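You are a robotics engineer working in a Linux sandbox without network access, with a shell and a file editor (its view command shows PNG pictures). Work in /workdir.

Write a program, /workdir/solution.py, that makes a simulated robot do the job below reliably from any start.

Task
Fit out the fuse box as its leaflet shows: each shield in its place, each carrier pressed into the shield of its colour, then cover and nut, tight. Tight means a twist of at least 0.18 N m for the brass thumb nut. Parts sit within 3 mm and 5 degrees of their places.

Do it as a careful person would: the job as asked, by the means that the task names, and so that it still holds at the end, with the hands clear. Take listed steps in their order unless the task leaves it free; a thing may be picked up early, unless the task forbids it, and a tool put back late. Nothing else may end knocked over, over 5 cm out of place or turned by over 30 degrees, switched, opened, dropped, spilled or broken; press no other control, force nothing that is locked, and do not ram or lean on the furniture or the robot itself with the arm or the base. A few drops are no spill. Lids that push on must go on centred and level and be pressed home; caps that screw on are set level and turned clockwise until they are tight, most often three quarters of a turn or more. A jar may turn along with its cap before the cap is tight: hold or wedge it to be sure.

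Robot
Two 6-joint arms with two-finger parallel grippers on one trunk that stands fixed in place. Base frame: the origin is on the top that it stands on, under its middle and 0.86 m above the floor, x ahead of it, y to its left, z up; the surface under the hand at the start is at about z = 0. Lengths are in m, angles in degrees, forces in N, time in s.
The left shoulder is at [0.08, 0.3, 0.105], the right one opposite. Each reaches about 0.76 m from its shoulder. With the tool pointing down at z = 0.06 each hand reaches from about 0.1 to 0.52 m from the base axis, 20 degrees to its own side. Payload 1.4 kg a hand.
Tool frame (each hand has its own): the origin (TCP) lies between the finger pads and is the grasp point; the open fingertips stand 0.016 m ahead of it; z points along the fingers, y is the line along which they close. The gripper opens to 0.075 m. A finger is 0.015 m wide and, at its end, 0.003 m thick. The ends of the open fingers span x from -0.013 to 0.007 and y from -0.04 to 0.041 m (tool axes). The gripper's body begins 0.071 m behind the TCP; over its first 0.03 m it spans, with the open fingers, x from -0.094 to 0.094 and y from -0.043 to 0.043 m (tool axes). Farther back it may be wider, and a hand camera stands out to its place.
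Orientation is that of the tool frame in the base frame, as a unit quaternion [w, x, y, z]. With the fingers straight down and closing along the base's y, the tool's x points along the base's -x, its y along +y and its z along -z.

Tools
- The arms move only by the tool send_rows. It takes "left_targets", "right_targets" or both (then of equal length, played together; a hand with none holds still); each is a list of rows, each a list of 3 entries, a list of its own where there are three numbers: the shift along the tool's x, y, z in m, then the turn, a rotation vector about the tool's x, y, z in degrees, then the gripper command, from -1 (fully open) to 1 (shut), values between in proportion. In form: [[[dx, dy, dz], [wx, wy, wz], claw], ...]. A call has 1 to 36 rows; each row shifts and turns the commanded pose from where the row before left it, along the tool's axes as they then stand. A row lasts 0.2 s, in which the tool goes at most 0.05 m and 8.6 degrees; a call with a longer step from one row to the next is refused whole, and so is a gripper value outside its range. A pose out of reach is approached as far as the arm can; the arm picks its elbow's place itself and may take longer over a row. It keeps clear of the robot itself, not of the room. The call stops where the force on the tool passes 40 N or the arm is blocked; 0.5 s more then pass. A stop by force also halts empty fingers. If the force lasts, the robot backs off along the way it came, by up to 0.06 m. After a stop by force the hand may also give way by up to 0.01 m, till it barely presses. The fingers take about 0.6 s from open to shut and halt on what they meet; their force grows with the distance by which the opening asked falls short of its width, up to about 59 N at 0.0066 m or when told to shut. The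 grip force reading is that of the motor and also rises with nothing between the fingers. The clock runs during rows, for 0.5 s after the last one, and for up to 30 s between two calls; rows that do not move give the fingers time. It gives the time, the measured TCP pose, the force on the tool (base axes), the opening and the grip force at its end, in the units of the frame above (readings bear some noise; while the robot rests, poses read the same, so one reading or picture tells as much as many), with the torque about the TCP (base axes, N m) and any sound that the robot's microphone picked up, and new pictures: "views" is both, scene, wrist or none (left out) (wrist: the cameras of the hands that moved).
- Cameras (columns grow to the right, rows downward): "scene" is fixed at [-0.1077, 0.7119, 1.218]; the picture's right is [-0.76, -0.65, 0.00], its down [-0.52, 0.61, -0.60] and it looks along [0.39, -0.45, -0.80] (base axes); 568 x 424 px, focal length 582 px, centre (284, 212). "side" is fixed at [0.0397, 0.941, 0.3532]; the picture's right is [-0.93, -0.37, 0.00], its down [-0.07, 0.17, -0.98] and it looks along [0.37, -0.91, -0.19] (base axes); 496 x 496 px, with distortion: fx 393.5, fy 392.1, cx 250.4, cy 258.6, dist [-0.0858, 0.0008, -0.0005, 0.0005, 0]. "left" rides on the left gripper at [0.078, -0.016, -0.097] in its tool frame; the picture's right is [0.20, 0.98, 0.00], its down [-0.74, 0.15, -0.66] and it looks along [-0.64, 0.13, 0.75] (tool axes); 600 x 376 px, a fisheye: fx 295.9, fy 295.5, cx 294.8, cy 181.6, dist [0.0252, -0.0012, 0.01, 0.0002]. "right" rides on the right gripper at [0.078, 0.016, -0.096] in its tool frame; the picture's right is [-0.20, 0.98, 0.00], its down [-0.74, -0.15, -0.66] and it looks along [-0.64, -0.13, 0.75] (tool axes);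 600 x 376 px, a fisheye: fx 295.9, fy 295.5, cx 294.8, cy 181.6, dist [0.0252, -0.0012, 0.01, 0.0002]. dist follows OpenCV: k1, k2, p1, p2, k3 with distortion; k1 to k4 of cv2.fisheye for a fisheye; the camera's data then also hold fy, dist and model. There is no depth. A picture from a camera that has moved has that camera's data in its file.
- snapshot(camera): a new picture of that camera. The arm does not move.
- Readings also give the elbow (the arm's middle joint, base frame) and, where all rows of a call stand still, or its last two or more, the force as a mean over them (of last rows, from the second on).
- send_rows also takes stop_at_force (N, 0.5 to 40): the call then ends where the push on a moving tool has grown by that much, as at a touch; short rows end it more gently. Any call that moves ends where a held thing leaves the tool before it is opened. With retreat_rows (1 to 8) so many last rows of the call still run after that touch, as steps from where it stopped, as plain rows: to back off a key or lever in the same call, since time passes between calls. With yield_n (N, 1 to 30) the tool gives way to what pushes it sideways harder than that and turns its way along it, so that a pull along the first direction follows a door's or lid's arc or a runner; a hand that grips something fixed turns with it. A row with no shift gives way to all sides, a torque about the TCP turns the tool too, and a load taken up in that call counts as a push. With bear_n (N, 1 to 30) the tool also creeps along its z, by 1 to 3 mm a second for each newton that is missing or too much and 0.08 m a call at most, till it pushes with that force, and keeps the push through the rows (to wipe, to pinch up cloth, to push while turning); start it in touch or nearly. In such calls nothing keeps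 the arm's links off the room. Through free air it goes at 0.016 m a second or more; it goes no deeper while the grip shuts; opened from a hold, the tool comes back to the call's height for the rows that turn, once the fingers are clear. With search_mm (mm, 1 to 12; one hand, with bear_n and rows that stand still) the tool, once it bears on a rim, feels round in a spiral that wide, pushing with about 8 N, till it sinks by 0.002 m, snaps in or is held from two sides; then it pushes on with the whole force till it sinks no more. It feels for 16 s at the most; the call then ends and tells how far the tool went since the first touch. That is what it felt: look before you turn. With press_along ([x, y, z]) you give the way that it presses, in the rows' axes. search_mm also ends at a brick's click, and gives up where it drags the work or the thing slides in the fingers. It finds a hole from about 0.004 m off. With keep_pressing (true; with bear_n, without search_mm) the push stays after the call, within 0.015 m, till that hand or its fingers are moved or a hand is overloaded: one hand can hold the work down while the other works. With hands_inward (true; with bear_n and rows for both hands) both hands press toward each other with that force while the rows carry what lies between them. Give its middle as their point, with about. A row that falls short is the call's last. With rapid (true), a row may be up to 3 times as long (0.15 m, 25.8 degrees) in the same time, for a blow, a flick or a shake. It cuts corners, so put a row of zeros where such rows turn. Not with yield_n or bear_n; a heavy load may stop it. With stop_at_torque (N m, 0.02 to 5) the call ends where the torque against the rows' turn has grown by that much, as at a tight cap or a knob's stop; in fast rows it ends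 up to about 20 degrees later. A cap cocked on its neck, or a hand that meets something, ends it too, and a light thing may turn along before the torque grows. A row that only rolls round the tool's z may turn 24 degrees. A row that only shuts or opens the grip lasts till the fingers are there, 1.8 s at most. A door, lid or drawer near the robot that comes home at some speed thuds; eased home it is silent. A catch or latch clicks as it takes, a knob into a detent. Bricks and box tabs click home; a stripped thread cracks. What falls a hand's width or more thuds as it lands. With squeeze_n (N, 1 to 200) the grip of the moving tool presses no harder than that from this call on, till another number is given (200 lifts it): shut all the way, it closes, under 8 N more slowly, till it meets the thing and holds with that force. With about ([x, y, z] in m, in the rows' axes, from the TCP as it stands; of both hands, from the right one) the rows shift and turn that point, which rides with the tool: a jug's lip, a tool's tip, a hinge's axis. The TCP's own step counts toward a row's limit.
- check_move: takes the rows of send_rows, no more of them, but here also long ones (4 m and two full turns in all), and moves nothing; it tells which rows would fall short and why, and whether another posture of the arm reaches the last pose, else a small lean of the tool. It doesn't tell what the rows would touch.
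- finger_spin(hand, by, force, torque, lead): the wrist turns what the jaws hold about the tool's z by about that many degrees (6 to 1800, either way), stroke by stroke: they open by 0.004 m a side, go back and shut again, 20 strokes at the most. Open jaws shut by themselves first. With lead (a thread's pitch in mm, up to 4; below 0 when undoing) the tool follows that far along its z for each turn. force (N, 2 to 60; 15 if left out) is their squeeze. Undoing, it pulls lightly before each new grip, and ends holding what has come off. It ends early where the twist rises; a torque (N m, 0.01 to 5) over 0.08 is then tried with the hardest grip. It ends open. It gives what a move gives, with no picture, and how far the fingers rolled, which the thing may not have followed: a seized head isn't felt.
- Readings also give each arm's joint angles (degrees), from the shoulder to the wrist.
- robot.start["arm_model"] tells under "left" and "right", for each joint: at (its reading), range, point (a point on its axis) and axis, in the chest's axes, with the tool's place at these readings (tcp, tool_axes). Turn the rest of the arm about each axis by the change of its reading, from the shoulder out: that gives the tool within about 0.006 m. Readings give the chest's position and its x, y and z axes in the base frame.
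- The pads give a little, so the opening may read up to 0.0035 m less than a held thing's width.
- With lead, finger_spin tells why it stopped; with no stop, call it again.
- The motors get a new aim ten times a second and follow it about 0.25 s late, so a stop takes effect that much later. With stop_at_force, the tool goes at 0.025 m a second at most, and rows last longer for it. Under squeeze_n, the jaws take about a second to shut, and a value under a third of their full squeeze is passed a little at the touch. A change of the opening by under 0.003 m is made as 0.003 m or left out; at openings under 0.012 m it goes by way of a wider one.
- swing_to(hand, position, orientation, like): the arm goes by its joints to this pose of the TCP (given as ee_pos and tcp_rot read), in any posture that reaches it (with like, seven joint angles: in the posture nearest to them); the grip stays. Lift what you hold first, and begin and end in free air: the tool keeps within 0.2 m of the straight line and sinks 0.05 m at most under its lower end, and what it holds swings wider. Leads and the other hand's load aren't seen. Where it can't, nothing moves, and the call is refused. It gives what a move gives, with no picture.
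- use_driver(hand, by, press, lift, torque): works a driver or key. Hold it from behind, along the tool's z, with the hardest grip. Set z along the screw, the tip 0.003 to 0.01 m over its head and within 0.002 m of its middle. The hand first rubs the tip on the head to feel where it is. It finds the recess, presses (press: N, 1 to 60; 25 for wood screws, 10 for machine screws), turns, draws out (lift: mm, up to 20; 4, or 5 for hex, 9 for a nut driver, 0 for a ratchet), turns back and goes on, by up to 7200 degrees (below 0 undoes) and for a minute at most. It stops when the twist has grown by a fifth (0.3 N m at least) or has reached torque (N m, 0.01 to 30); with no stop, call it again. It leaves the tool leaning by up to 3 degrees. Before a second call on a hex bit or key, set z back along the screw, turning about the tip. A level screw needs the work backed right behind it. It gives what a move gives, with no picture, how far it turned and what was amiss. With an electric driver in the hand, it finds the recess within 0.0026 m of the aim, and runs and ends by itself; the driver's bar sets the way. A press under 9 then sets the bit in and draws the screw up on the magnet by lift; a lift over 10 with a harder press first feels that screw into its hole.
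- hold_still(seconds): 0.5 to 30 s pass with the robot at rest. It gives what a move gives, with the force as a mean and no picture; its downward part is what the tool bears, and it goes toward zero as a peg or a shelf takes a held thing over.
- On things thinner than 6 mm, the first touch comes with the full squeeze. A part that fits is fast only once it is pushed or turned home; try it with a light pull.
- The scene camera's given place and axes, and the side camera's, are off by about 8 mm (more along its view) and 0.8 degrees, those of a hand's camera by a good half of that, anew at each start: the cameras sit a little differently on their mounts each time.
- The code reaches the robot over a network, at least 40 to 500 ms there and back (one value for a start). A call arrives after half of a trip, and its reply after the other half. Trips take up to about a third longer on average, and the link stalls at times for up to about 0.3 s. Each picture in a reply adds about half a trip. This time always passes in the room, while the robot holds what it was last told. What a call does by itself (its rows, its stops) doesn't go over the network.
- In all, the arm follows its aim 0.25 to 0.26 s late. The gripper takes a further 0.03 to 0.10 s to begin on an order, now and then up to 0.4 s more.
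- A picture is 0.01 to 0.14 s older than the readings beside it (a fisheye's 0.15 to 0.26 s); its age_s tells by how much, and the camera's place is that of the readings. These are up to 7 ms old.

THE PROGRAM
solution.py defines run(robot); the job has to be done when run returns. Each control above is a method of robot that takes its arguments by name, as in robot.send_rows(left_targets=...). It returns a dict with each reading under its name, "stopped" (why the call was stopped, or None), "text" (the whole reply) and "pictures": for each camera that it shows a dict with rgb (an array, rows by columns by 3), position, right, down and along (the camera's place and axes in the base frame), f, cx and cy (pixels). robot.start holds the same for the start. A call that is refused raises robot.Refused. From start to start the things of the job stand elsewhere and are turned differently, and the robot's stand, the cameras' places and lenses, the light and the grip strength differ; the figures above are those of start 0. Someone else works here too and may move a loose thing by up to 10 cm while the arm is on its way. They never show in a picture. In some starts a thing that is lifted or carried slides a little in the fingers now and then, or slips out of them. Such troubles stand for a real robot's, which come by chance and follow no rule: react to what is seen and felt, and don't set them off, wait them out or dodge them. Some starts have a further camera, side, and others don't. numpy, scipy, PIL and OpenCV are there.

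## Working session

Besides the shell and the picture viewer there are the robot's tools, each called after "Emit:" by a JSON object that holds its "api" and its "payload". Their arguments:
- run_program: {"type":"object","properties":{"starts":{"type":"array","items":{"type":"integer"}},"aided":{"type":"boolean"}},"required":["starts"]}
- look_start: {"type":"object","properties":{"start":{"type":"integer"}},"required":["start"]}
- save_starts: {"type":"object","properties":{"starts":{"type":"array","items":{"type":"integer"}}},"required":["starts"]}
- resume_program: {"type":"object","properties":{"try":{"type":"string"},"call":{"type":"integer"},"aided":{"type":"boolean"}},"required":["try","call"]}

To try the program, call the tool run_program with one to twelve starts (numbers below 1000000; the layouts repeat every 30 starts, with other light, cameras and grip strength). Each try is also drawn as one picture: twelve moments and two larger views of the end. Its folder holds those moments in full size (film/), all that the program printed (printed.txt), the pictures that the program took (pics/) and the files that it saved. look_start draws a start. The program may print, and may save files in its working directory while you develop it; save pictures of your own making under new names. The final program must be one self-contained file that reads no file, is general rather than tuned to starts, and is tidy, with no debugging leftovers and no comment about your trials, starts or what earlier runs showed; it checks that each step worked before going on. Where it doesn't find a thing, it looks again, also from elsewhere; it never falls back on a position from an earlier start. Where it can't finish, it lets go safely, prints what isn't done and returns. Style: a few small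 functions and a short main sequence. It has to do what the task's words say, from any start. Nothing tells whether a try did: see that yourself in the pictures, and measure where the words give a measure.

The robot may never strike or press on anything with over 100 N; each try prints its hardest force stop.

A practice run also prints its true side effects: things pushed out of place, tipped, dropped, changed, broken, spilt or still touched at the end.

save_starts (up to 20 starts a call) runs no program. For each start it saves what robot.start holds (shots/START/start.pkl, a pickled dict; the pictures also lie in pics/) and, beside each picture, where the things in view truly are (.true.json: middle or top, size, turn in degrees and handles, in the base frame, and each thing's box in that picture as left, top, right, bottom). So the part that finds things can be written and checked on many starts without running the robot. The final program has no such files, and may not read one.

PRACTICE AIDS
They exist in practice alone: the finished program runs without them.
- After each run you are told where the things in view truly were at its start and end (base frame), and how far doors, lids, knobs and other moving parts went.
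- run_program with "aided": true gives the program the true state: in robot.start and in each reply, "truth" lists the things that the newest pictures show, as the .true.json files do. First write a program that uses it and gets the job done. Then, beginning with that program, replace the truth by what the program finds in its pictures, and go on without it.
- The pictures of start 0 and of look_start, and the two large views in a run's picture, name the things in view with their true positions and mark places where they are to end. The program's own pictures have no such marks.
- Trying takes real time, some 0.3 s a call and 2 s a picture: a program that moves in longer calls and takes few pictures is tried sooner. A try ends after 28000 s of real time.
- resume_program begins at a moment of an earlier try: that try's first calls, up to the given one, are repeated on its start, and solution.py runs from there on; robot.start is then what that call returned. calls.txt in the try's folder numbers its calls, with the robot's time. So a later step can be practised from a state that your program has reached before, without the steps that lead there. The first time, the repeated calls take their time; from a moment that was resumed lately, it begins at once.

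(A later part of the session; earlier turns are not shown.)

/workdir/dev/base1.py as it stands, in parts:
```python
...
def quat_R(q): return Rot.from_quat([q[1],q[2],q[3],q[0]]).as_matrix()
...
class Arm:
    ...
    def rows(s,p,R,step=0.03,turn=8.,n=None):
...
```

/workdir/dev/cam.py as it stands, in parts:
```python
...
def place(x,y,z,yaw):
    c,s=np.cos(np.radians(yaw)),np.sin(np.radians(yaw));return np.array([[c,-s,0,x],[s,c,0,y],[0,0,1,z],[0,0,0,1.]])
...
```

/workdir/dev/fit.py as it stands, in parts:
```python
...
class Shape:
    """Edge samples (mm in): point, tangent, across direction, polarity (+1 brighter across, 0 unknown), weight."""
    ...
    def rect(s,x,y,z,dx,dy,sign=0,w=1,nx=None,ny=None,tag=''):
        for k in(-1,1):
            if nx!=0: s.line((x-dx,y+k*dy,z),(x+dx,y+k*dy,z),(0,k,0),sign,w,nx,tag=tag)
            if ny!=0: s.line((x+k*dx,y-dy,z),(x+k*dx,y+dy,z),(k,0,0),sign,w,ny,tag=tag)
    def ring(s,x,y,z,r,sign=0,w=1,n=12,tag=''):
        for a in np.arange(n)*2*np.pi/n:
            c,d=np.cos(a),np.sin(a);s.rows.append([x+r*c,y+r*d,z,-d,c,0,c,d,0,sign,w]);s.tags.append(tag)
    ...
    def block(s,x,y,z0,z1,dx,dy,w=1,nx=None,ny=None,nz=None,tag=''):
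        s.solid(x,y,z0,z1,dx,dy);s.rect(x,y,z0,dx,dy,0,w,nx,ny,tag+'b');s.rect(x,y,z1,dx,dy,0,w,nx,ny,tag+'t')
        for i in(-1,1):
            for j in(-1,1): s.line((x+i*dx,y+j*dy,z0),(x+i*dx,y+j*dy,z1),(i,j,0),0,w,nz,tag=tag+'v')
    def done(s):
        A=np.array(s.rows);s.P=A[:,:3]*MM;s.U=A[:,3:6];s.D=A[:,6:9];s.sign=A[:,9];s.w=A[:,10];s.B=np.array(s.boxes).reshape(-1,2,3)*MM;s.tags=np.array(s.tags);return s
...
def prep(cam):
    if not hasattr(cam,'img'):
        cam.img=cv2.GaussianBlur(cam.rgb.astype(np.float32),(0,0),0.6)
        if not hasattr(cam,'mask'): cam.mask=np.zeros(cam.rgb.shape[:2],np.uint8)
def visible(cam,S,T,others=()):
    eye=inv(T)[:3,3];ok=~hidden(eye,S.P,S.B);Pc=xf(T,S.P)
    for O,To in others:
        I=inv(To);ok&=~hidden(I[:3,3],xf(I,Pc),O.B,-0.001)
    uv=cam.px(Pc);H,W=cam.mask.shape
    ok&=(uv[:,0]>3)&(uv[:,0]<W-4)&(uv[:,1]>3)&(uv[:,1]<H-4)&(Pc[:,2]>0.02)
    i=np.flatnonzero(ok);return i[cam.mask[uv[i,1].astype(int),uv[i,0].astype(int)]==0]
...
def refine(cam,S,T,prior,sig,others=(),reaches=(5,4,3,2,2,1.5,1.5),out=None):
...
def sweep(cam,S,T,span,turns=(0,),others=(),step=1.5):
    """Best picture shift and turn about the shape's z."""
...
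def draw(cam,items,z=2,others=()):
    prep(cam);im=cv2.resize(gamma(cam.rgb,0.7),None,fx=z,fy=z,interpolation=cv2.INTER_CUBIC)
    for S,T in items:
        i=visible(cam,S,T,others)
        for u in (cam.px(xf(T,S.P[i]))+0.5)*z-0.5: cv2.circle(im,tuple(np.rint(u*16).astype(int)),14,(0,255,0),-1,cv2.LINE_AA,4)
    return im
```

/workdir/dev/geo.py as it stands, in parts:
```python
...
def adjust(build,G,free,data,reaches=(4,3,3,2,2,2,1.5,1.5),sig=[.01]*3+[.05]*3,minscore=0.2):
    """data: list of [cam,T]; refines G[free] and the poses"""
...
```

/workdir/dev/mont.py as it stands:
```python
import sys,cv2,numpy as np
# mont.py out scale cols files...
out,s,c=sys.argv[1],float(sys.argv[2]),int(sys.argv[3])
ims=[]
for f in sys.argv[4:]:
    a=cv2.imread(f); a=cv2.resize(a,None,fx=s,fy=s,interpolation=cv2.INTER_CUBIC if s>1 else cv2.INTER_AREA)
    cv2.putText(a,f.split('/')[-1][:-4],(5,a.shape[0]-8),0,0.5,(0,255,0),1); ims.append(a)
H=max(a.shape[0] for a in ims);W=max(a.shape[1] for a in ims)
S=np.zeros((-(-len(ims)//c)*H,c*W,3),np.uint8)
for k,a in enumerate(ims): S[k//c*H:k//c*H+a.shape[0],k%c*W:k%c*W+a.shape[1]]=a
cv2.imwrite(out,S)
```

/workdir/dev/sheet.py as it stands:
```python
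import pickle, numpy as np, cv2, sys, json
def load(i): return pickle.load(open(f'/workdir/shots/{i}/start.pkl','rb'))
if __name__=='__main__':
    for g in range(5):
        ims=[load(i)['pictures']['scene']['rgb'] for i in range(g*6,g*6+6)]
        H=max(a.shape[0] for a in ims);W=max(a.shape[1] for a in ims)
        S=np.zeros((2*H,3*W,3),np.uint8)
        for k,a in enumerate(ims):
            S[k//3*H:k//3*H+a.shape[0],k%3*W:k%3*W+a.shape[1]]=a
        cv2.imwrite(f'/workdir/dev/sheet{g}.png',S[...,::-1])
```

```bash
cd /workdir/dev && cat > t11.py <<'E'
from geo import *
import t3,fit
np.set_printoptions(precision=2,suppress=True,linewidth=200)
fit.BIAS=-0.07
def fmask(side,r,c,w):
    from base1 import quat_R
    T=np.eye(4);T[:3,:3]=quat_R(r[side+'_tcp_rot']);T[:3,3]=r[side+'_ee_pos'];M=inv(c.T)@T
    m=np.zeros((376,600),np.uint8);h=w*500
    for k in(-1,1):
        P=np.array([(7,h,16),(7,h+3,16),(-7,h,16),(-7,h+3,16),(7,h+7,-6),(7,h+19,-40),(6,h+24,-60),(7,h,-60),(-50,h,-45),(-60,h,-60)])*[1,k,1]*1e-3
        cv2.fillConvexPoly(m,cv2.convexHull(c.px(xf(M,P)).astype(np.int32)),255)
    m[330:]=255;c.mask=cv2.dilate(m,np.ones((31,31)))
def shield(g):
    S=Shape();S.block(0,0,0,g['h'],g['dx'],g['dy'],1,6,10,2)
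    for k in(-1,1): S.rect(0,k*g['cy'],g['h'],g['sx'],g['sy'],1,1,2,4,'slot')
    return S.done()
def carrier(g):
    S=Shape();S.block(0,0,g['z0'],47,g['dx'],g['dy'],1,6,10,5)
    for k in(-1,1): S.ring(0,k*g['cy'],47+g['dz'],g['r'],0,1,10,'dot')
    return S.done()
if __name__=='__main__':
    run='003_start0';L=pickle.load(open(f'/workdir/runs/{run}/log.pkl','rb'))
    V=[(k,r,Cam(p)) for r in L[1:] for k,p in r.get('pictures',{}).items() if k in('left','right')]
    for kind,build,G,free in(('shield',shield,dict(h=12.,dx=13.,dy=23.,cy=12.5,sx=2.2,sy=5.5),['h','dx','cy','sx','sy']),('carrier',carrier,dict(z0=22.,dx=12.,dy=22.,cy=12.5,r=3.,dz=0.),['z0','dx','cy','r','dz'])):
        S=build(G);data=[];names=[]
        for n,(side,r,c) in enumerate(V):
            fmask(side,r,c,r[side+'_grip_width']);prep(c)
            for t in L[0]['truth']:
                if not t['name'].endswith('fuse '+kind): continue
                T0=inv(c.T)@place(*t['centre'][:2],t['foot_top_z'][0],t['yaw'])
                if len(visible(c,S,T0))<45 or np.linalg.norm(T0[:3,3])>.24: continue
                T,s1=sweep(c,S,T0,24,(-4,0,4));T,s=refine(c,S,T,T,[.01]*3+[.03]*3)
                if s>0.5 and len(visible(c,S,T))>45: data.append([c,T]);names.append((n,t['name'],round(s,2),round(np.linalg.norm(T[:3,3]),3)))
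        print(names)
        G2=adjust(build,G,free,data)
        if kind=='shield':
            for col in('red','yellow','white','blue'):
                fit.BIAS=-0.07
                import io,contextlib
                with contextlib.redirect_stdout(io.StringIO()): g=adjust(build,G2,['cy','sx','sy'],[d for d,n in zip(data,names) if n[1].startswith(col)],reaches=(2,2,1.5,1.5))
                print(col,{k:round(float(v),2) for k,v in g.items()})
        ims=[];S=build(G2)
        order=np.argsort([n[3] for n in names])[:8]
        for k in order:
            c,T=data[k];u=c.px(xf(T,np.array([0,0,.012 if kind=='shield' else .035])))*4;im=draw(c,[(S,T)],4)
            ims.append(cv2.getRectSubPix(im,(440,440),tuple(u)))
        while len(ims)<8: ims.append(ims[0]*0)
        cv2.imwrite(f't_{kind}.png',np.vstack([np.hstack(ims[:4]),np.hstack(ims[4:])])[...,::-1])
E
python3 t11.py && python3 mont.py t.png 1 1 t_shield.png t_carrier.png
```

```text
[]
4 score nan rms nan bias -0.07
3 score nan rms nan bias -0.07
3 score nan rms nan bias -0.07
2 score nan rms nan bias -0.07
2 score nan rms nan bias -0.07
2 score nan rms nan bias -0.07
1.5 score nan rms nan bias -0.07
1.5 score nan rms nan bias -0.07
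{'h': 12.0, 'dx': 13.0, 'dy': 23.0, 'cy': 12.5, 'sx': 2.2, 'sy': 5.5}
red {'h': 12.0, 'dx': 13.0, 'dy': 23.0, 'cy': 12.5, 'sx': 2.2, 'sy': 5.5}
yellow {'h': 12.0, 'dx': 13.0, 'dy': 23.0, 'cy': 12.5, 'sx': 2.2, 'sy': 5.5}
white {'h': 12.0, 'dx': 13.0, 'dy': 23.0, 'cy': 12.5, 'sx': 2.2, 'sy': 5.5}
blue {'h': 12.0, 'dx': 13.0, 'dy': 23.0, 'cy': 12.5, 'sx': 2.2, 'sy': 5.5}
numpy/_core/fromnumeric.py:3860: RuntimeWarning: Mean of empty slice.
  return _methods._mean(a, axis=axis, dtype=dtype,
numpy/_core/_methods.py:144: RuntimeWarning: invalid value encountered in scalar divide
  ret = ret.dtype.type(ret / rcount)
Traceback (most recent call last):
  File "/workdir/dev/t11.py", line 47, in <module>
    while len(ims)<8: ims.append(ims[0]*0)
                                 ~~~^^^
IndexError: list index out of range
```

```bash
cd /workdir/dev && python3 - <<'E'
import pickle
L=pickle.load(open('/workdir/runs/003_start0/log.pkl','rb'))
print(len(L))
for r in L: print(type(r), list(r.get('pictures',{}).keys()) if isinstance(r,dict) else r[0] if len(r)<4 else '')
E
ls ../runs/003_start0/pics/*.json | head -3; cat ../runs/003_start0/pics/012_left.json; cat e1.py base0.py
```

```text
23
<class 'dict'> ['scene', 'right', 'left', 'side']
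<class 'dict'> ['scene', 'right', 'left', 'side']
<class 'dict'> ['scene', 'left']
<class 'dict'> ['left']
<class 'dict'> ['left']
<class 'dict'> ['left']
<class 'dict'> ['left']
<class 'dict'> []
<class 'dict'> ['left']
<class 'dict'> ['scene', 'left']
<class 'dict'> ['left']
<class 'dict'> []
<class 'dict'> ['scene', 'left']
<class 'dict'> ['left']
<class 'dict'> []
<class 'dict'> ['scene', 'left']
<class 'dict'> ['left']
<class 'dict'> []
<class 'dict'> ['left']
<class 'dict'> ['right']
<class 'dict'> ['right']
<class 'dict'> []
<class 'dict'> ['scene', 'right']
../runs/003_start0/pics/000_left.json
../runs/003_start0/pics/000_right.json
../runs/003_start0/pics/000_scene.json
{"position": [0.256, 0.0785, 0.1923], "right": [0.9621, 0.1995, 0.1858], "down": [0.0219, -0.736, 0.6767], "along": [0.2718, -0.647, -0.7124], "f": 295.9, "cx": 294.8, "cy": 181.6, "fy": 295.5, "dist": [0.0252, -0.0012, 0.01, 0.0002], "model": "fisheye", "age_s": 0.217}def run(robot):
    try:
        print(os.getcwd(), os.path.exists('/workdir/dev/base0.py'), os.cpu_count())
        L=Arm(robot,'left');Rr=Arm(robot,'right')
        print(robot.start.keys())
        T={t['name']:t for t in robot.start['truth']}
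        b=np.array(T['fuse box base']['centre'])
        r=L.go([0.35,0.2,0.2],views='both');print(r['text'])
        L.go([b[0]+0.02,b[1],0.2],views='wrist')
        L.go([b[0]+0.02,b[1],0.13],views='wrist')
        L.go([b[0]+0.02,b[1]+0.06,0.11],views='wrist')
        L.go([b[0]+0.02,b[1]-0.06,0.11],views='wrist')
        L.go([b[0]+0.02,b[1]-0.06,0.14])
        L.go([b[0]+0.06,b[1],0.14],down(0,30),views='wrist')
        L.go([b[0]+0.02,b[1],0.14],down(-90),views='both')
        L.go([b[0]+0.02,b[1]-0.06,0.11],down(-90),views='wrist')
        L.go([b[0]+0.02,b[1]-0.06,0.14],down(-90))
        L.go([0.28,-0.03,0.14],down(-90),views='both')
        L.go([0.28,-0.008,0.05],down(-90),views='wrist')
        L.go([0.28,-0.008,0.14],down(-90))
        L.go([0.28,-0.008,0.14],down(0),views='both')
        L.go([0.28,-0.008,0.05],down(0),views='wrist')
        L.go([0.28,-0.008,0.14],down(0))
        L.go([0.3,-0.15,0.16],down(-50),views='both') if 0 else 0
        L.go([0.38,0.22,0.14],down(0),views='wrist')
        Rr.go([0.28,-0.19,0.16],down(0),views='wrist')
        Rr.go([0.235,-0.19,0.08],down(0),views='wrist')
        Rr.go([0.235,-0.19,0.14],down(0))
        Rr.go([0.235,-0.19,0.10],down(90),views='both')
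    finally: save()
import numpy as np, pickle, cv2, os, time
from scipy.spatial.transform import Rotation as Rot
LOG=[]
def quat_R(q): return Rot.from_quat([q[1],q[2],q[3],q[0]]).as_matrix()
def R_quat(R):
    x,y,z,w=Rot.from_matrix(R).as_quat(); return [float(w),float(x),float(y),float(z)]
DOWN=np.diag([-1.,1.,-1.])
def down(yaw=0,pitch=0):
    return Rot.from_euler('z',yaw,degrees=True).as_matrix()@Rot.from_euler('y',pitch,degrees=True).as_matrix()@DOWN
class Arm:
    def __init__(s,robot,side):
        s.robot=robot;s.side=side;s.grip=-1.;s.take(robot.start);s.cp=s.p.copy();s.cR=s.R.copy()
    def take(s,r):
        s.r=r;s.p=np.array(r[s.side+'_ee_pos']);s.R=quat_R(r[s.side+'_tcp_rot']);LOG.append(r);return r
    def rows(s,p,R,step=0.03,turn=8.,n=None):
        rv=Rot.from_matrix(s.cR.T@R).as_rotvec()
        n=n or max(1,int(np.ceil(max(np.linalg.norm(p-s.cp)/step,np.degrees(np.linalg.norm(rv))/turn))))
        rows=[];Rk=s.cR;dR=Rot.from_rotvec(rv/n).as_matrix()
        for k in range(n):
            rows.append([(Rk.T@(p-s.cp)/n).tolist(),np.degrees(rv/n).tolist(),s.grip]);Rk=Rk@dR
        s.cp=np.array(p,float);s.cR=R
        return rows
    def send(s,rows,**k):
        return s.take(s.robot.send_rows(**{s.side+'_targets':rows},**k))
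    def go(s,p,R=None,hold=1,step=0.03,**k):
        R=s.cR if R is None else R
        r=s.send(s.rows(np.array(p,float),R,step)+[[[0,0,0],[0,0,0],s.grip]]*hold,**k)
        s.show();return r
    def show(s,tag=''):
        r=s.r
        print(tag,s.side,'t',r['time'],'cmd',np.round(s.cp*1000,1),'err',np.round((s.p-s.cp)*1000,1),'rot',np.round(np.degrees(Rot.from_matrix(s.R@s.cR.T).as_rotvec()),2),'F',r[s.side+'_contact_force'],'w',r[s.side+'_grip_width'],'q',r[s.side+'_joint angles'],r['stopped'])
def save():
    pickle.dump(LOG,open('log.pkl','wb'))
```

```bash
cd /workdir/dev && python3 - <<'E'
from t11 import *
run='003_start0';L=pickle.load(open(f'/workdir/runs/{run}/log.pkl','rb'))
V=[(k,r,Cam(p)) for r in L[1:] for k,p in r.get('pictures',{}).items() if k in('left','right')]
S=shield(dict(h=12.,dx=13.,dy=23.,cy=12.5,sx=2.2,sy=5.5));ims=[]
for side,r,c in V[10:14]:
    fmask(side,r,c,r[side+'_grip_width']);prep(c);it=[]
    for t in L[0]['truth']:
        if not t['name'].endswith('fuse shield'): continue
        T0=inv(c.T)@place(*t['centre'][:2],t['foot_top_z'][0],t['yaw']);it.append((S,T0))
        print(len(visible(c,S,T0)),np.linalg.norm(T0[:3,3]),end=' | ')
    print();ims.append(draw(c,it,1.5))
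cv2.imwrite('t.png',np.vstack([np.hstack(ims[:2]),np.hstack(ims[2:])])[...,::-1])
E
```

```text
50 0.23675966717327515 | 78 0.21270434880368572 | 63 0.2543523933443521 | 78 0.22837499863163657 | 34 0.24038123886859392 | 75 0.20860282836049945 | 
42 0.1991612663145121 | 43 0.16882716013722446 | 46 0.21494838915423392 | 30 0.1766629842383514 | 0 0.20855601166113633 | 38 0.15707389980515543 | 
61 0.20655795796821771 | 0 0.17682021943205475 | 49 0.24475087333858478 | 68 0.23531041200932862 | 0 0.18920198201921667 | 75 0.19527977365820562 | 
78 0.1436422291667739 | 0 0.10439679113842533 | 22 0.18969314695054215 | 47 0.17672433335565307 | 0 0.12510271779621734 | 64 0.126020196794006 | 
```

View /workdir/dev/t.png

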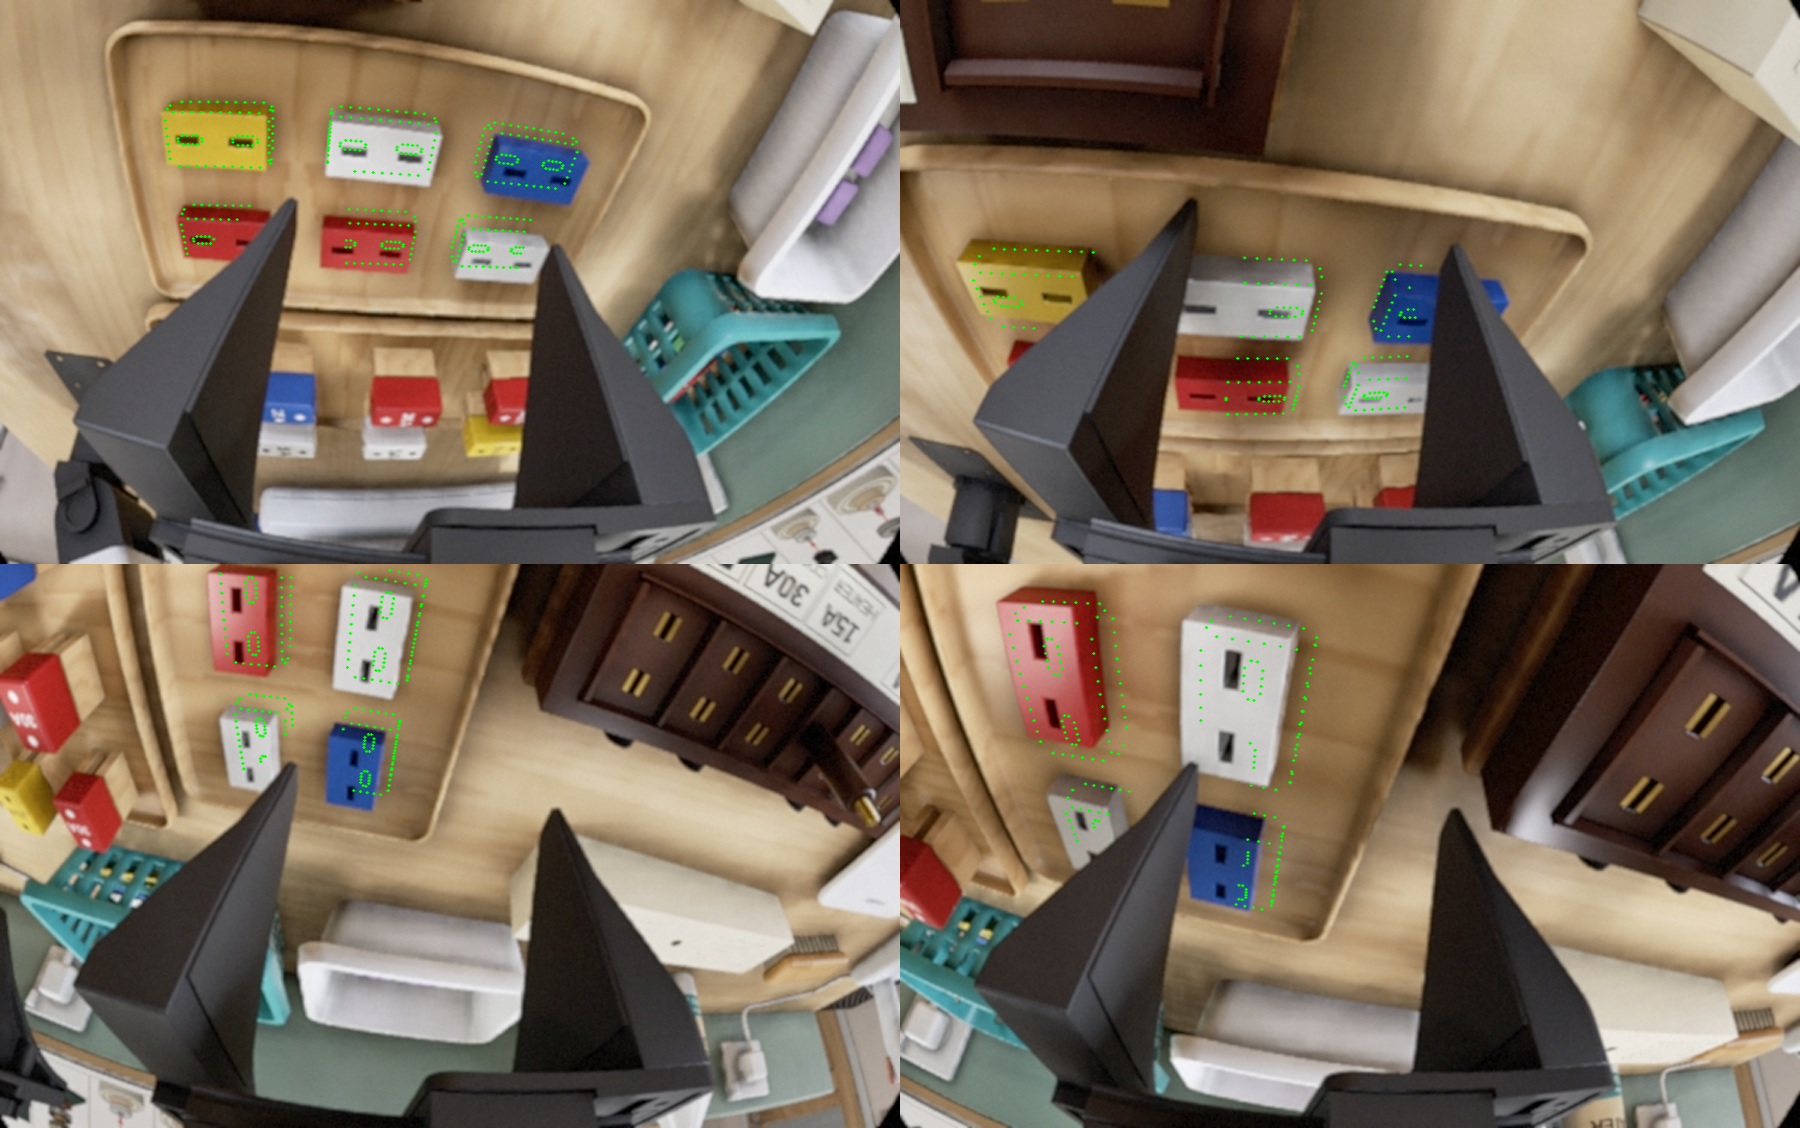

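```bash
cd /workdir/dev && python3 - <<'E'
from t11 import *
run='003_start0';L=pickle.load(open(f'/workdir/runs/{run}/log.pkl','rb'))
V=[(k,r,Cam(p)) for r in L[1:] for k,p in r.get('pictures',{}).items() if k in('left','right')]
S=shield(dict(h=12.,dx=13.,dy=23.,cy=12.5,sx=2.2,sy=5.5));ims=[]
print(S.rows[0],S.rows[-1],len(S.rows))
for side,r,c in V[10:14]:
    fmask(side,r,c,r[side+'_grip_width']);prep(c);it=[]
    for t in L[0]['truth']:
        if not t['name'].endswith('fuse shield'): continue
        T0=inv(c.T)@place(*t['centre'][:2],t['foot_top_z'][0],t['yaw'])
        if len(visible(c,S,T0))<45: continue
        T,s1=sweep(c,S,T0,24,(-4,0,4));T,s=refine(c,S,T,T,[.01]*3+[.03]*3);it.append((S,T))
        print(round(s1,2),round(s,2),end=' | ')
    print();ims.append(draw(c,it,1.5))
cv2.imwrite('t.png',np.vstack([np.hstack(ims[:2]),np.hstack(ims[2:])])[...,::-1])
E
```

```text
[np.float64(-9.285714285714286), np.float64(-23.0), np.float64(0.0), np.float64(1.0), np.float64(0.0), np.float64(0.0), 0, -1, 0, 0, 1] [np.float64(2.2), np.float64(15.8), np.float64(12.0), np.float64(0.0), np.float64(1.0), np.float64(0.0), 1, 0, 0, 1, 1] 96
0.53 0.38 | 0.55 0.43 | 0.57 0.42 | 0.48 0.48 | 0.61 0.41 | 
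0.46 0.35 | 
0.57 0.48 | 0.61 0.52 | 0.5 0.42 | 0.72 0.37 | 
0.52 0.38 | 0.34 0.48 | 0.57 0.32 | 
```

```bash
cd /workdir/dev && sed -i 's/if s>0.5 and/if s>0.25 and/' t11.py && python3 t11.py && python3 mont.py t.png 1 1 t_shield.png t_carrier.png
```

```text
[(10, 'red fuse shield', 0.38, np.float64(0.237)), (10, 'yellow fuse shield', 0.43, np.float64(0.21)), (10, 'blue fuse shield', 0.48, np.float64(0.223)), (10, 'white fuse shield', 0.41, np.float64(0.202)), (11, 'white fuse shield', 0.35, np.float64(0.218)), (12, 'red fuse shield', 0.48, np.float64(0.207)), (12, 'blue fuse shield', 0.42, np.float64(0.237)), (12, 'white fuse shield', 0.37, np.float64(0.191)), (13, 'red fuse shield', 0.38, np.float64(0.148)), (13, 'white fuse shield', 0.32, np.float64(0.124)), (16, 'red fuse shield', 0.4, np.float64(0.215))]
4 score 0.681 rms 0.393 bias 0.16
3 score 0.719 rms 0.253 bias 0.19
3 score 0.724 rms 0.249 bias 0.22
2 score 0.654 rms 0.206 bias 0.23
2 score 0.657 rms 0.202 bias 0.23
2 score 0.658 rms 0.201 bias 0.23
1.5 score 0.594 rms 0.176 bias 0.23
1.5 score 0.591 rms 0.178 bias 0.24
{'h': 11.63, 'dx': 12.93, 'dy': 23.0, 'cy': 12.0, 'sx': 2.07, 'sy': 5.42}
red {'h': 11.63, 'dx': 12.93, 'dy': 23.0, 'cy': 12.04, 'sx': 2.26, 'sy': 5.5}
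yellow {'h': 11.63, 'dx': 12.93, 'dy': 23.0, 'cy': 11.95, 'sx': 1.79, 'sy': 5.18}
white {'h': 11.63, 'dx': 12.93, 'dy': 23.0, 'cy': 11.96, 'sx': 1.97, 'sy': 5.26}
blue {'h': 11.63, 'dx': 12.93, 'dy': 23.0, 'cy': 12.09, 'sx': 2.17, 'sy': 5.61}
[(0, 'yellow fuse carrier', 0.33, np.float64(0.238)), (16, 'red fuse carrier', 0.53, np.float64(0.234)), (16, 'white fuse carrier', 0.36, np.float64(0.197)), (16, 'blue fuse carrier', 0.43, np.float64(0.188)), (16, 'white fuse carrier', 0.44, np.float64(0.243)), (17, 'white fuse carrier', 0.32, np.float64(0.199)), (17, 'blue fuse carrier', 0.32, np.float64(0.217)), (17, 'white fuse carrier', 0.45, np.float64(0.223))]
4 score 0.629 rms 0.452 bias 0.37
3 score 0.673 rms 0.323 bias 0.41
3 score 0.686 rms 0.309 bias 0.42
2 score 0.591 rms 0.250 bias 0.43
2 score 0.589 rms 0.251 bias 0.44
2 score 0.591 rms 0.250 bias 0.44
1.5 score 0.512 rms 0.215 bias 0.44
1.5 score 0.513 rms 0.214 bias 0.45
{'z0': 23.09, 'dx': 11.78, 'dy': 22.0, 'cy': 13.46, 'r': 2.69, 'dz': 1.33}
```

View /workdir/dev/t.png

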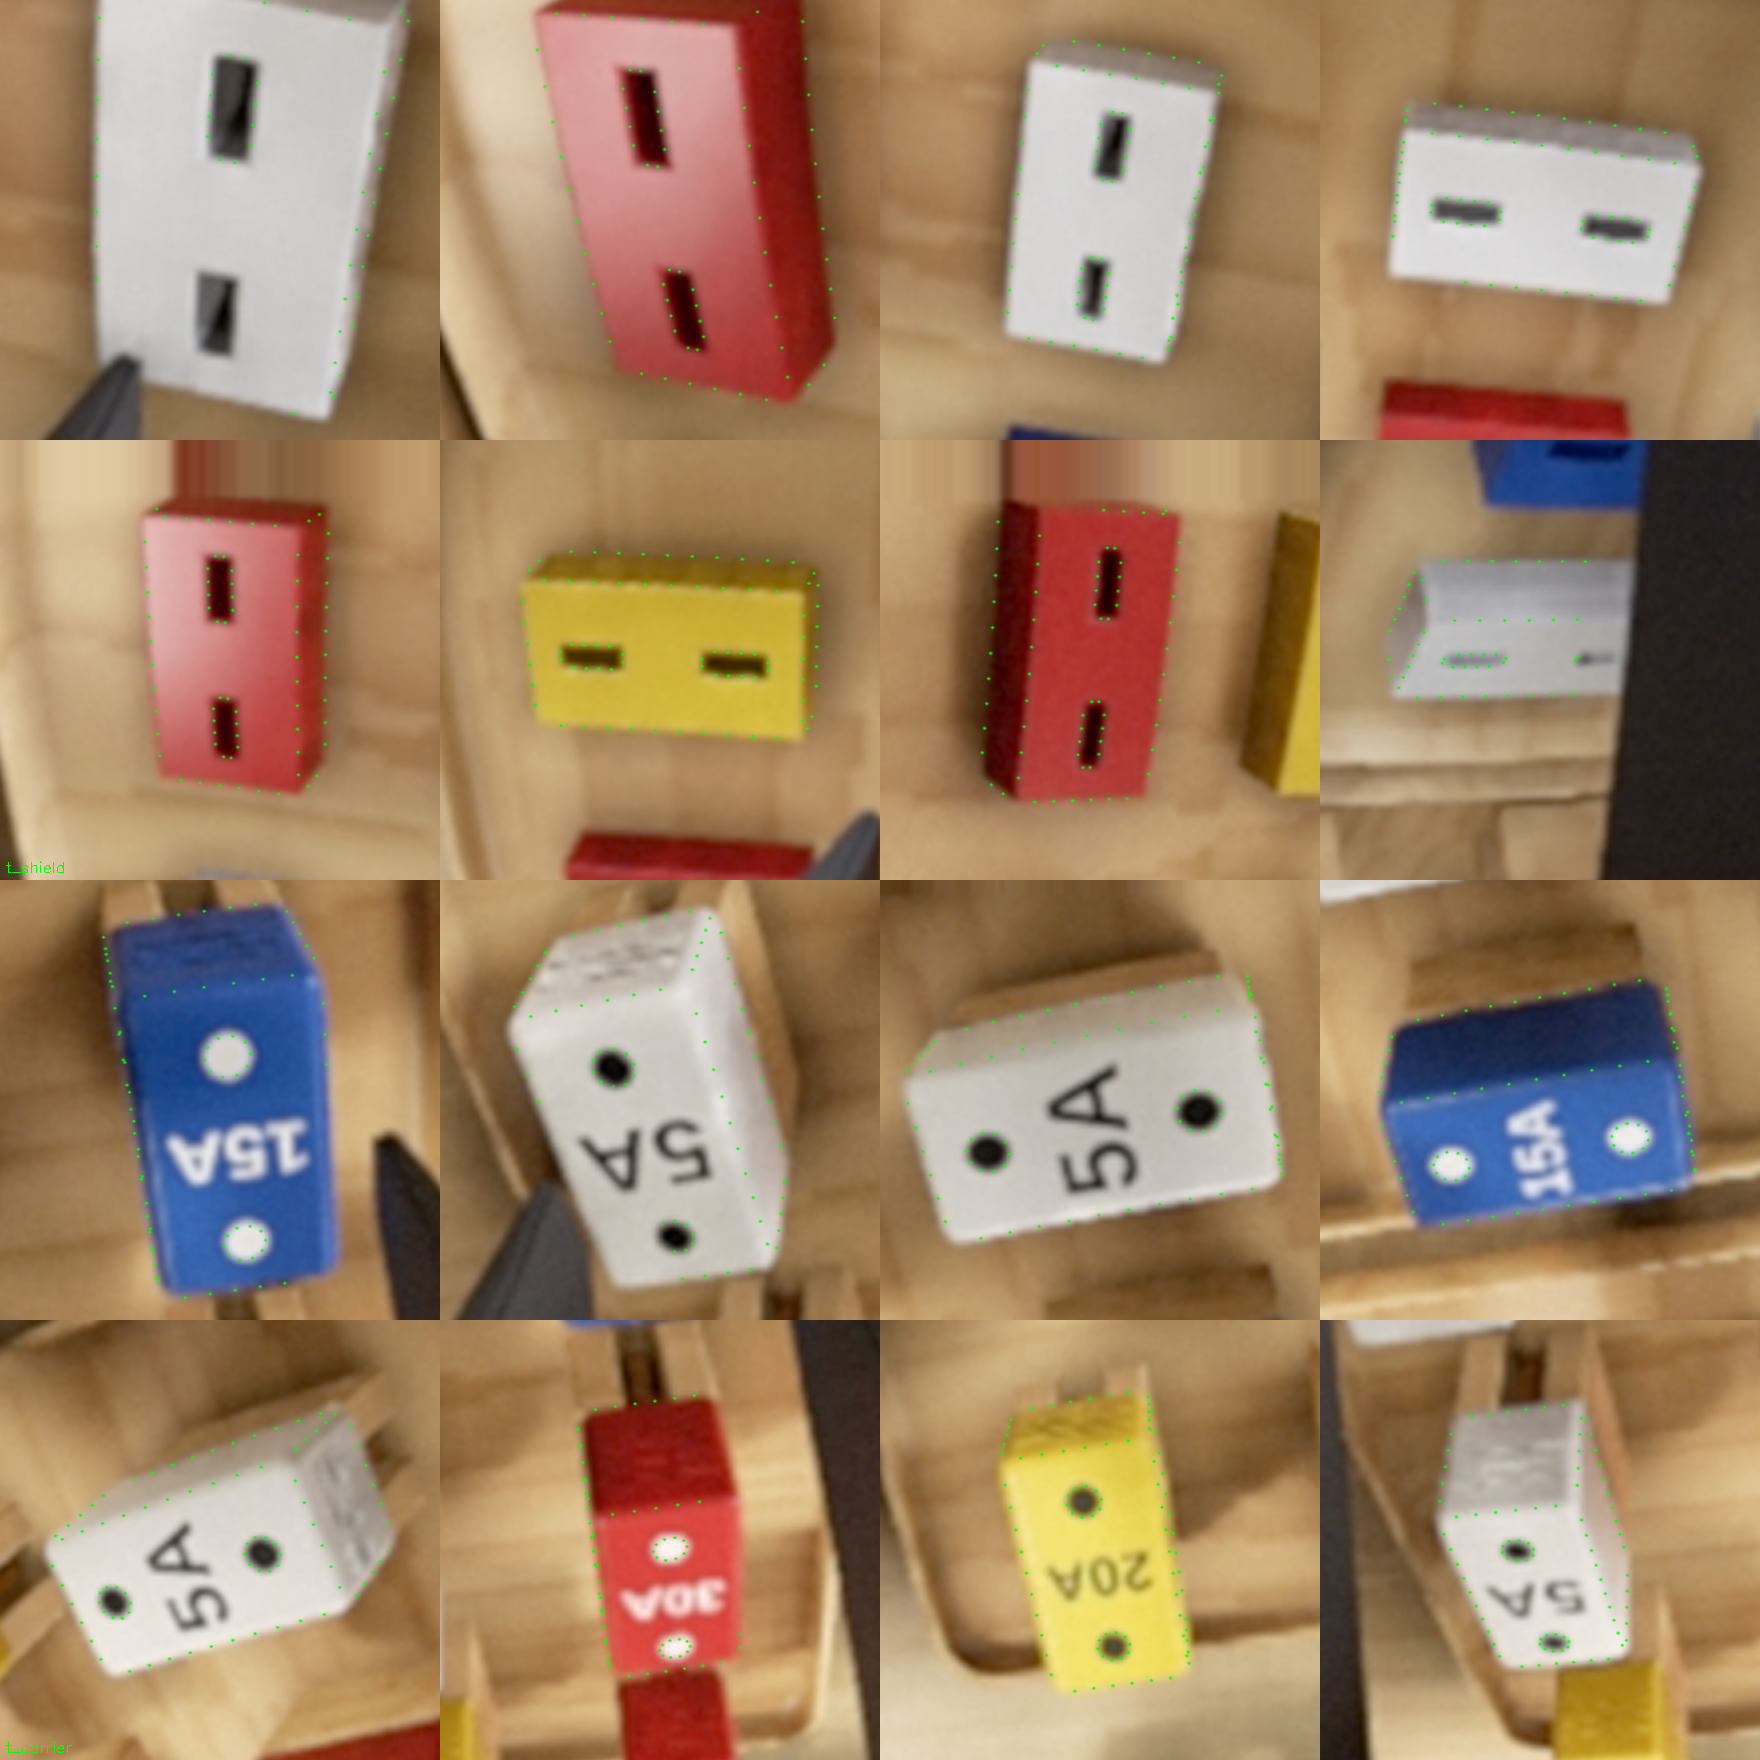

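```bash
cd /workdir && df -h . | tail -1; du -sh runs/* ; cat runs/004_start3/calls.txt | head -12; python3 - <<'E'
import pickle
L=pickle.load(open('/workdir/runs/004_start3/log.pkl','rb'))
print(L[2]['text']);print(L[3]['text']);print(L[3].keys());print(L[0]['arm_model']['left'])
E
cat runs/004_start3/things | head -30; cat runs/004_start3/time_s
```

```text
/dev/vda        252G  1.9G   80G   3% /
31M	runs/003_start0
48M	runs/004_start0
49M	runs/004_start11
48M	runs/004_start3
1 1.2 s send_rows
2 2.4 s send_rows
3 4.5 s send_rows
4 5.9 s send_rows
5 7.5 s send_rows
6 8.9 s send_rows
7 10.9 s send_rows
8 12.9 s send_rows
9 14.3 s send_rows
10 15.7 s send_rows
11 17.4 s send_rows
12 18.6 s send_rows
time: 1.2
left_ee_pos: [0.3999, 0.2971, 0.1095]
left_tcp_rot: [0.004, -0.003, 1.0, -0.003]
left_contact_force: [0.1, -0.9, 0.0]
left_moment: [-0.02, -0.01, 0.03]
left_grip_width: 0.075
left_grip_force: 0.2
left_joint angles: [0.3, 24.5, 0.0, 78.1, 76.8, 89.7, 0.5]
left_elbow: [0.1903, 0.299, 0.3449]
right_ee_pos: [0.3537, -0.2503, 0.1324]
right_tcp_rot: [-0.003, 0.0, 1.0, -0.005]
right_contact_force: [-1.7, -0.8, -0.6]
right_moment: [-0.01, -0.01, 0.04]
right_grip_width: 0.075
right_grip_force: 0.0
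right_joint angles: [8.6, 15.7, 0.0, 85.0, 79.7, 90.5, 8.6]
right_elbow: [0.1511, -0.2861, 0.3589]
right joints allow a turn about the tool's z of: [110.0, -130.0]
the right forearm leant on something, up to 11 N
chest position: [0.0001, 0.0001, 0.1048]
chest axes: [[1.0, 0.0, 0.0], [0.0, 1.0, 0.0], [0.0, 0.0, 1.0]]
stops so far: 1
stopped in row 4 (right hand): the arm was blocked (forearm on something outside); the commanded pose is now the measured one
time: 2.4
left_ee_pos: [0.4053, 0.2968, 0.139]
left_tcp_rot: [0.01, -0.001, 1.0, 0.0]
left_contact_force: [-1.4, -0.3, -1.9]
left_moment: [0.01, -0.08, -0.03]
left_grip_width: 0.075
left_grip_force: 0.1
left_joint angles: [0.5, 25.9, 0.0, 69.3, 83.7, 90.0, 0.5]
left_elbow: [0.195, 0.299, 0.3422]
right_ee_pos: [0.354, -0.2503, 0.1325]
right_tcp_rot: [-0.003, 0.0, 1.0, -0.005]
right_contact_force: [-1.3, 0.6, -1.1]
right_moment: [0.0, 0.01, 0.0]
right_grip_width: 0.075
right_grip_force: 0.0
right_joint angles: [8.6, 15.8, 0.0, 85.0, 79.7, 90.5, 8.6]
right_elbow: [0.1511, -0.2861, 0.3589]
left joints allow a turn about the tool's z of: [120.0, -120.0]
chest position: [0.0001, 0.0001, 0.1048]
chest axes: [[1.0, 0.0, 0.0], [0.0, 1.0, 0.0], [0.0, 0.0, 1.0]]
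stops so far: 1
dict_keys(['stopped', 'text', 'time', 'left_ee_pos', 'left_tcp_rot', 'left_contact_force', 'left_moment', 'left_grip_width', 'left_grip_force', 'left_joint angles', 'left_elbow', 'right_ee_pos', 'right_tcp_rot', 'right_contact_force', 'right_moment', 'right_grip_width', 'right_grip_force', 'right_joint angles', 'right_elbow', "left joints allow a turn about the tool's z of", 'chest position', 'chest axes', 'stops so far', 'truth', 'pictures', 'side', 'cmd'])
{'at': [0.25, 24.55, 0.0, 78.13, 76.82, 89.75, 0.54], 'range': [[-148.0, 173.0], [-88.0, 118.0], [0.0, 0.0], [2.0, 175.0], [-88.0, 88.0], [2.0, 178.0], [-118.0, 118.0]], 'point': [[0.06, 0.3, -0.0409], [0.08, 0.2999, 0.0], [0.08, 0.2999, 0.0], [0.1897, 0.2994, 0.2402], [0.4419, 0.2983, 0.2449], [0.482, 0.2982, 0.1713], [0.4428, 0.2982, 0.1356]], 'axis': [[0.0, 0.0, -1.0], [0.0043, 1.0, 0.0], [0.0, 0.0, 0.0], [0.0043, 1.0, 0.0], [0.0043, 1.0, 0.0], [1.0, -0.0043, 0.0087], [-0.0086, 0.0044, 1.0]], 'slides': [False, False, False, False, False, False, False], 'tcp': [0.4, 0.2974, 0.0043], 'tool_axes': [[-1.0, -0.0051, -0.0086], [-0.0051, 1.0, -0.0045], [0.0086, -0.0044, -1.0]]}cat: runs/004_start3/things: No such file or directory
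cat: runs/004_start3/time_s: No such file or directory
```

```bash
cd /workdir && python3 - <<'E'
import sys;sys.path.insert(0,'dev')
from sheet import load
import json,numpy as np
for i in range(30):
    s=load(i);T=json.load(open(f'shots/{i}/pics/000_scene.true.json'))
    T=T if isinstance(T,list) else T.get('things',T)
    d={t['name']:t for t in T}
    print(i,np.round(s['pictures']['scene']['position'],2),np.round(s['pictures']['side']['position'],2),'R',s['right_ee_pos'][:2],'L',s['left_ee_pos'][:2],'bl',d.get('blue fuse shield',{}).get('centre'),'tray',d.get('carrier tray',{}).get('centre'))
E
python3 dev/mont.py dev/t.png 1.5 2 runs/004_start3/pics/000_scene.png runs/004_start3/pics/000_side.png runs/004_start3/pics/000_right.png runs/004_start11/pics/000_scene.png
```

```text
0 [-0.11  0.71  1.22] [0.04 0.94 0.35] R [0.3886, -0.2195] L [0.399, 0.2973] bl [0.352, -0.008, 0.01] tray [0.29, -0.195, 0.013]
1 [-0.14  0.55  0.85] [0.19 0.96 0.41] R [0.39, -0.2186] L [0.3992, 0.2976] bl [0.352, -0.008, 0.01] tray [0.309, -0.204, 0.013]
2 [ 0.19 -0.74  0.64] [0.21 0.96 0.33] R [0.3886, -0.2196] L [0.3969, 0.2974] bl [0.352, -0.008, 0.01] tray [0.272, -0.21, 0.013]
3 [0.96 0.21 0.89] [0.25 1.02 0.37] R [0.3885, -0.2204] L [0.3999, 0.2974] bl [0.352, 0.042, 0.01] tray [0.29, -0.156, 0.013]
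4 [ 0.08 -1.03  0.88] [0.16 0.89 0.37] R [0.398, -0.298] L [0.3983, 0.2976] bl [0.402, -0.058, 0.01] tray [0.306, -0.259, 0.013]
5 [-0.35  0.83  0.84] [ 0.25 -0.83  0.58] R [0.3993, -0.2974] L [0.3983, 0.2975] bl [0.402, -0.058, 0.01] tray [0.363, -0.247, 0.013]
6 [1.1  0.1  0.73] [0.19 1.29 0.52] R [0.388, -0.2193] L [0.398, 0.2973] bl [0.352, -0.008, 0.01] tray [0.292, -0.2, 0.013]
7 [-0.06  0.78  1.19] [ 0.22 -1.14  0.62] R [0.3891, -0.219] L [0.3999, 0.297] bl [0.352, -0.008, 0.01] tray [0.29, -0.195, 0.013]
8 [-0.26  0.7   1.12] [0.18 0.96 0.33] R [0.3894, -0.2189] L [0.3996, 0.2974] bl [0.352, -0.008, 0.01] tray [0.281, -0.201, 0.013]
9 [0.02 0.49 0.92] [0.07 1.25 0.41] R [0.3972, -0.2978] L [0.3981, 0.2972] bl [0.402, -0.058, 0.01] tray [0.341, -0.257, 0.013]
10 [0.98 0.38 0.79] [0.18 1.28 0.54] R [0.3873, -0.2197] L [0.3999, 0.2973] bl [0.352, -0.008, 0.01] tray [0.261, -0.2, 0.013]
11 [0.95 0.36 0.86] [0.25 0.89 0.43] R [0.3992, -0.2976] L [0.3999, 0.2973] bl [0.402, -0.058, 0.01] tray [0.33, -0.248, 0.013]
12 [-0.3   0.68  1.11] [0.32 0.98 0.33] R [0.3885, -0.2191] L [0.4002, 0.2973] bl [0.352, -0.008, 0.01] tray [0.278, -0.205, 0.013]
13 [0.01 0.57 0.93] [0.2  0.98 0.35] R [0.3895, -0.2187] L [0.3969, 0.2978] bl [0.352, -0.008, 0.01] tray [0.285, -0.209, 0.013]
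14 [-0.    0.52  0.9 ] [-0.4   0.94  0.68] R [0.3989, -0.2977] L [0.3966, 0.2972] bl [0.352, -0.058, 0.01] tray [0.293, -0.251, 0.013]
15 [-0.02  0.73  1.25] [0.13 1.31 0.44] R [0.3882, -0.2196] L [0.3988, 0.2976] bl [0.352, -0.008, 0.01] tray [0.282, -0.208, 0.013]
16 [-0.25  0.62  1.22] [0.27 0.93 0.57] R [0.3885, -0.2193] L [0.3988, 0.2973] bl [0.352, -0.008, 0.01] tray [0.306, -0.205, 0.013]
17 [-0.07  0.57  0.85] [-0.67  1.27  0.78] R [0.3875, -0.2198] L [0.3972, 0.2973] bl [0.352, -0.008, 0.01] tray [0.285, -0.207, 0.013]
18 [-0.4   0.86  0.88] [0.24 0.97 0.38] R [0.3869, -0.2199] L [0.3984, 0.2974] bl [0.352, -0.008, 0.01] tray [0.301, -0.206, 0.013]
19 [-0.32  0.62  1.16] [0.3  0.89 0.56] R [0.3994, -0.2975] L [0.3996, 0.2974] bl [0.352, -0.058, 0.01] tray None
20 [-0.39  0.9   0.9 ] [0.06 1.3  0.54] R [0.3887, -0.219] L [0.3989, 0.2972] bl [0.352, -0.008, 0.01] tray [0.31, -0.198, 0.013]
21 [-0.08  0.58  0.86] [0.   1.26 0.51] R [0.3892, -0.2193] L [0.3994, 0.2973] bl [0.352, -0.008, 0.01] tray [0.308, -0.206, 0.013]
22 [-0.06  0.77  1.16] [-0.12 -1.1   0.7 ] R [0.3983, -0.2982] L [0.3983, 0.2972] bl [0.402, -0.058, 0.01] tray [0.321, -0.254, 0.013]
23 [-0.13  0.67  1.24] [0.2  0.95 0.47] R [0.3879, -0.2193] L [0.3983, 0.2971] bl [0.352, -0.008, 0.01] tray None
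24 [-0.07  0.65  1.24] [0.15 0.94 0.38] R [0.3892, -0.2189] L [0.3998, 0.2976] bl [0.402, -0.008, 0.01] tray [0.329, -0.205, 0.013]
25 [-0.47  0.81  0.9 ] [0.04 0.94 0.41] R [0.3886, -0.2196] L [0.3999, 0.2977] bl [0.352, -0.008, 0.01] tray [0.299, -0.198, 0.013]
26 [-0.2   0.68  1.18] [0.05 0.93 0.36] R [0.3899, -0.2192] L [0.3986, 0.2973] bl [0.352, -0.008, 0.01] tray [0.275, -0.208, 0.013]
27 [-0.06  0.44  0.94] [0.15 1.27 0.55] R [0.3874, -0.2192] L [0.3986, 0.2972] bl [0.352, -0.008, 0.01] tray [0.289, -0.206, 0.013]
28 [-0.03  0.63  0.87] [-0.34 -1.87  1.  ] R [0.3884, -0.2194] L [0.3997, 0.2975] bl [0.352, -0.008, 0.01] tray [0.28, -0.198, 0.013]
29 [1.36 0.21 0.98] [0.32 1.02 0.4 ] R [0.3888, -0.2198] L [0.3989, 0.2976] bl [0.352, 0.042, 0.01] tray [0.273, -0.159, 0.013]
```

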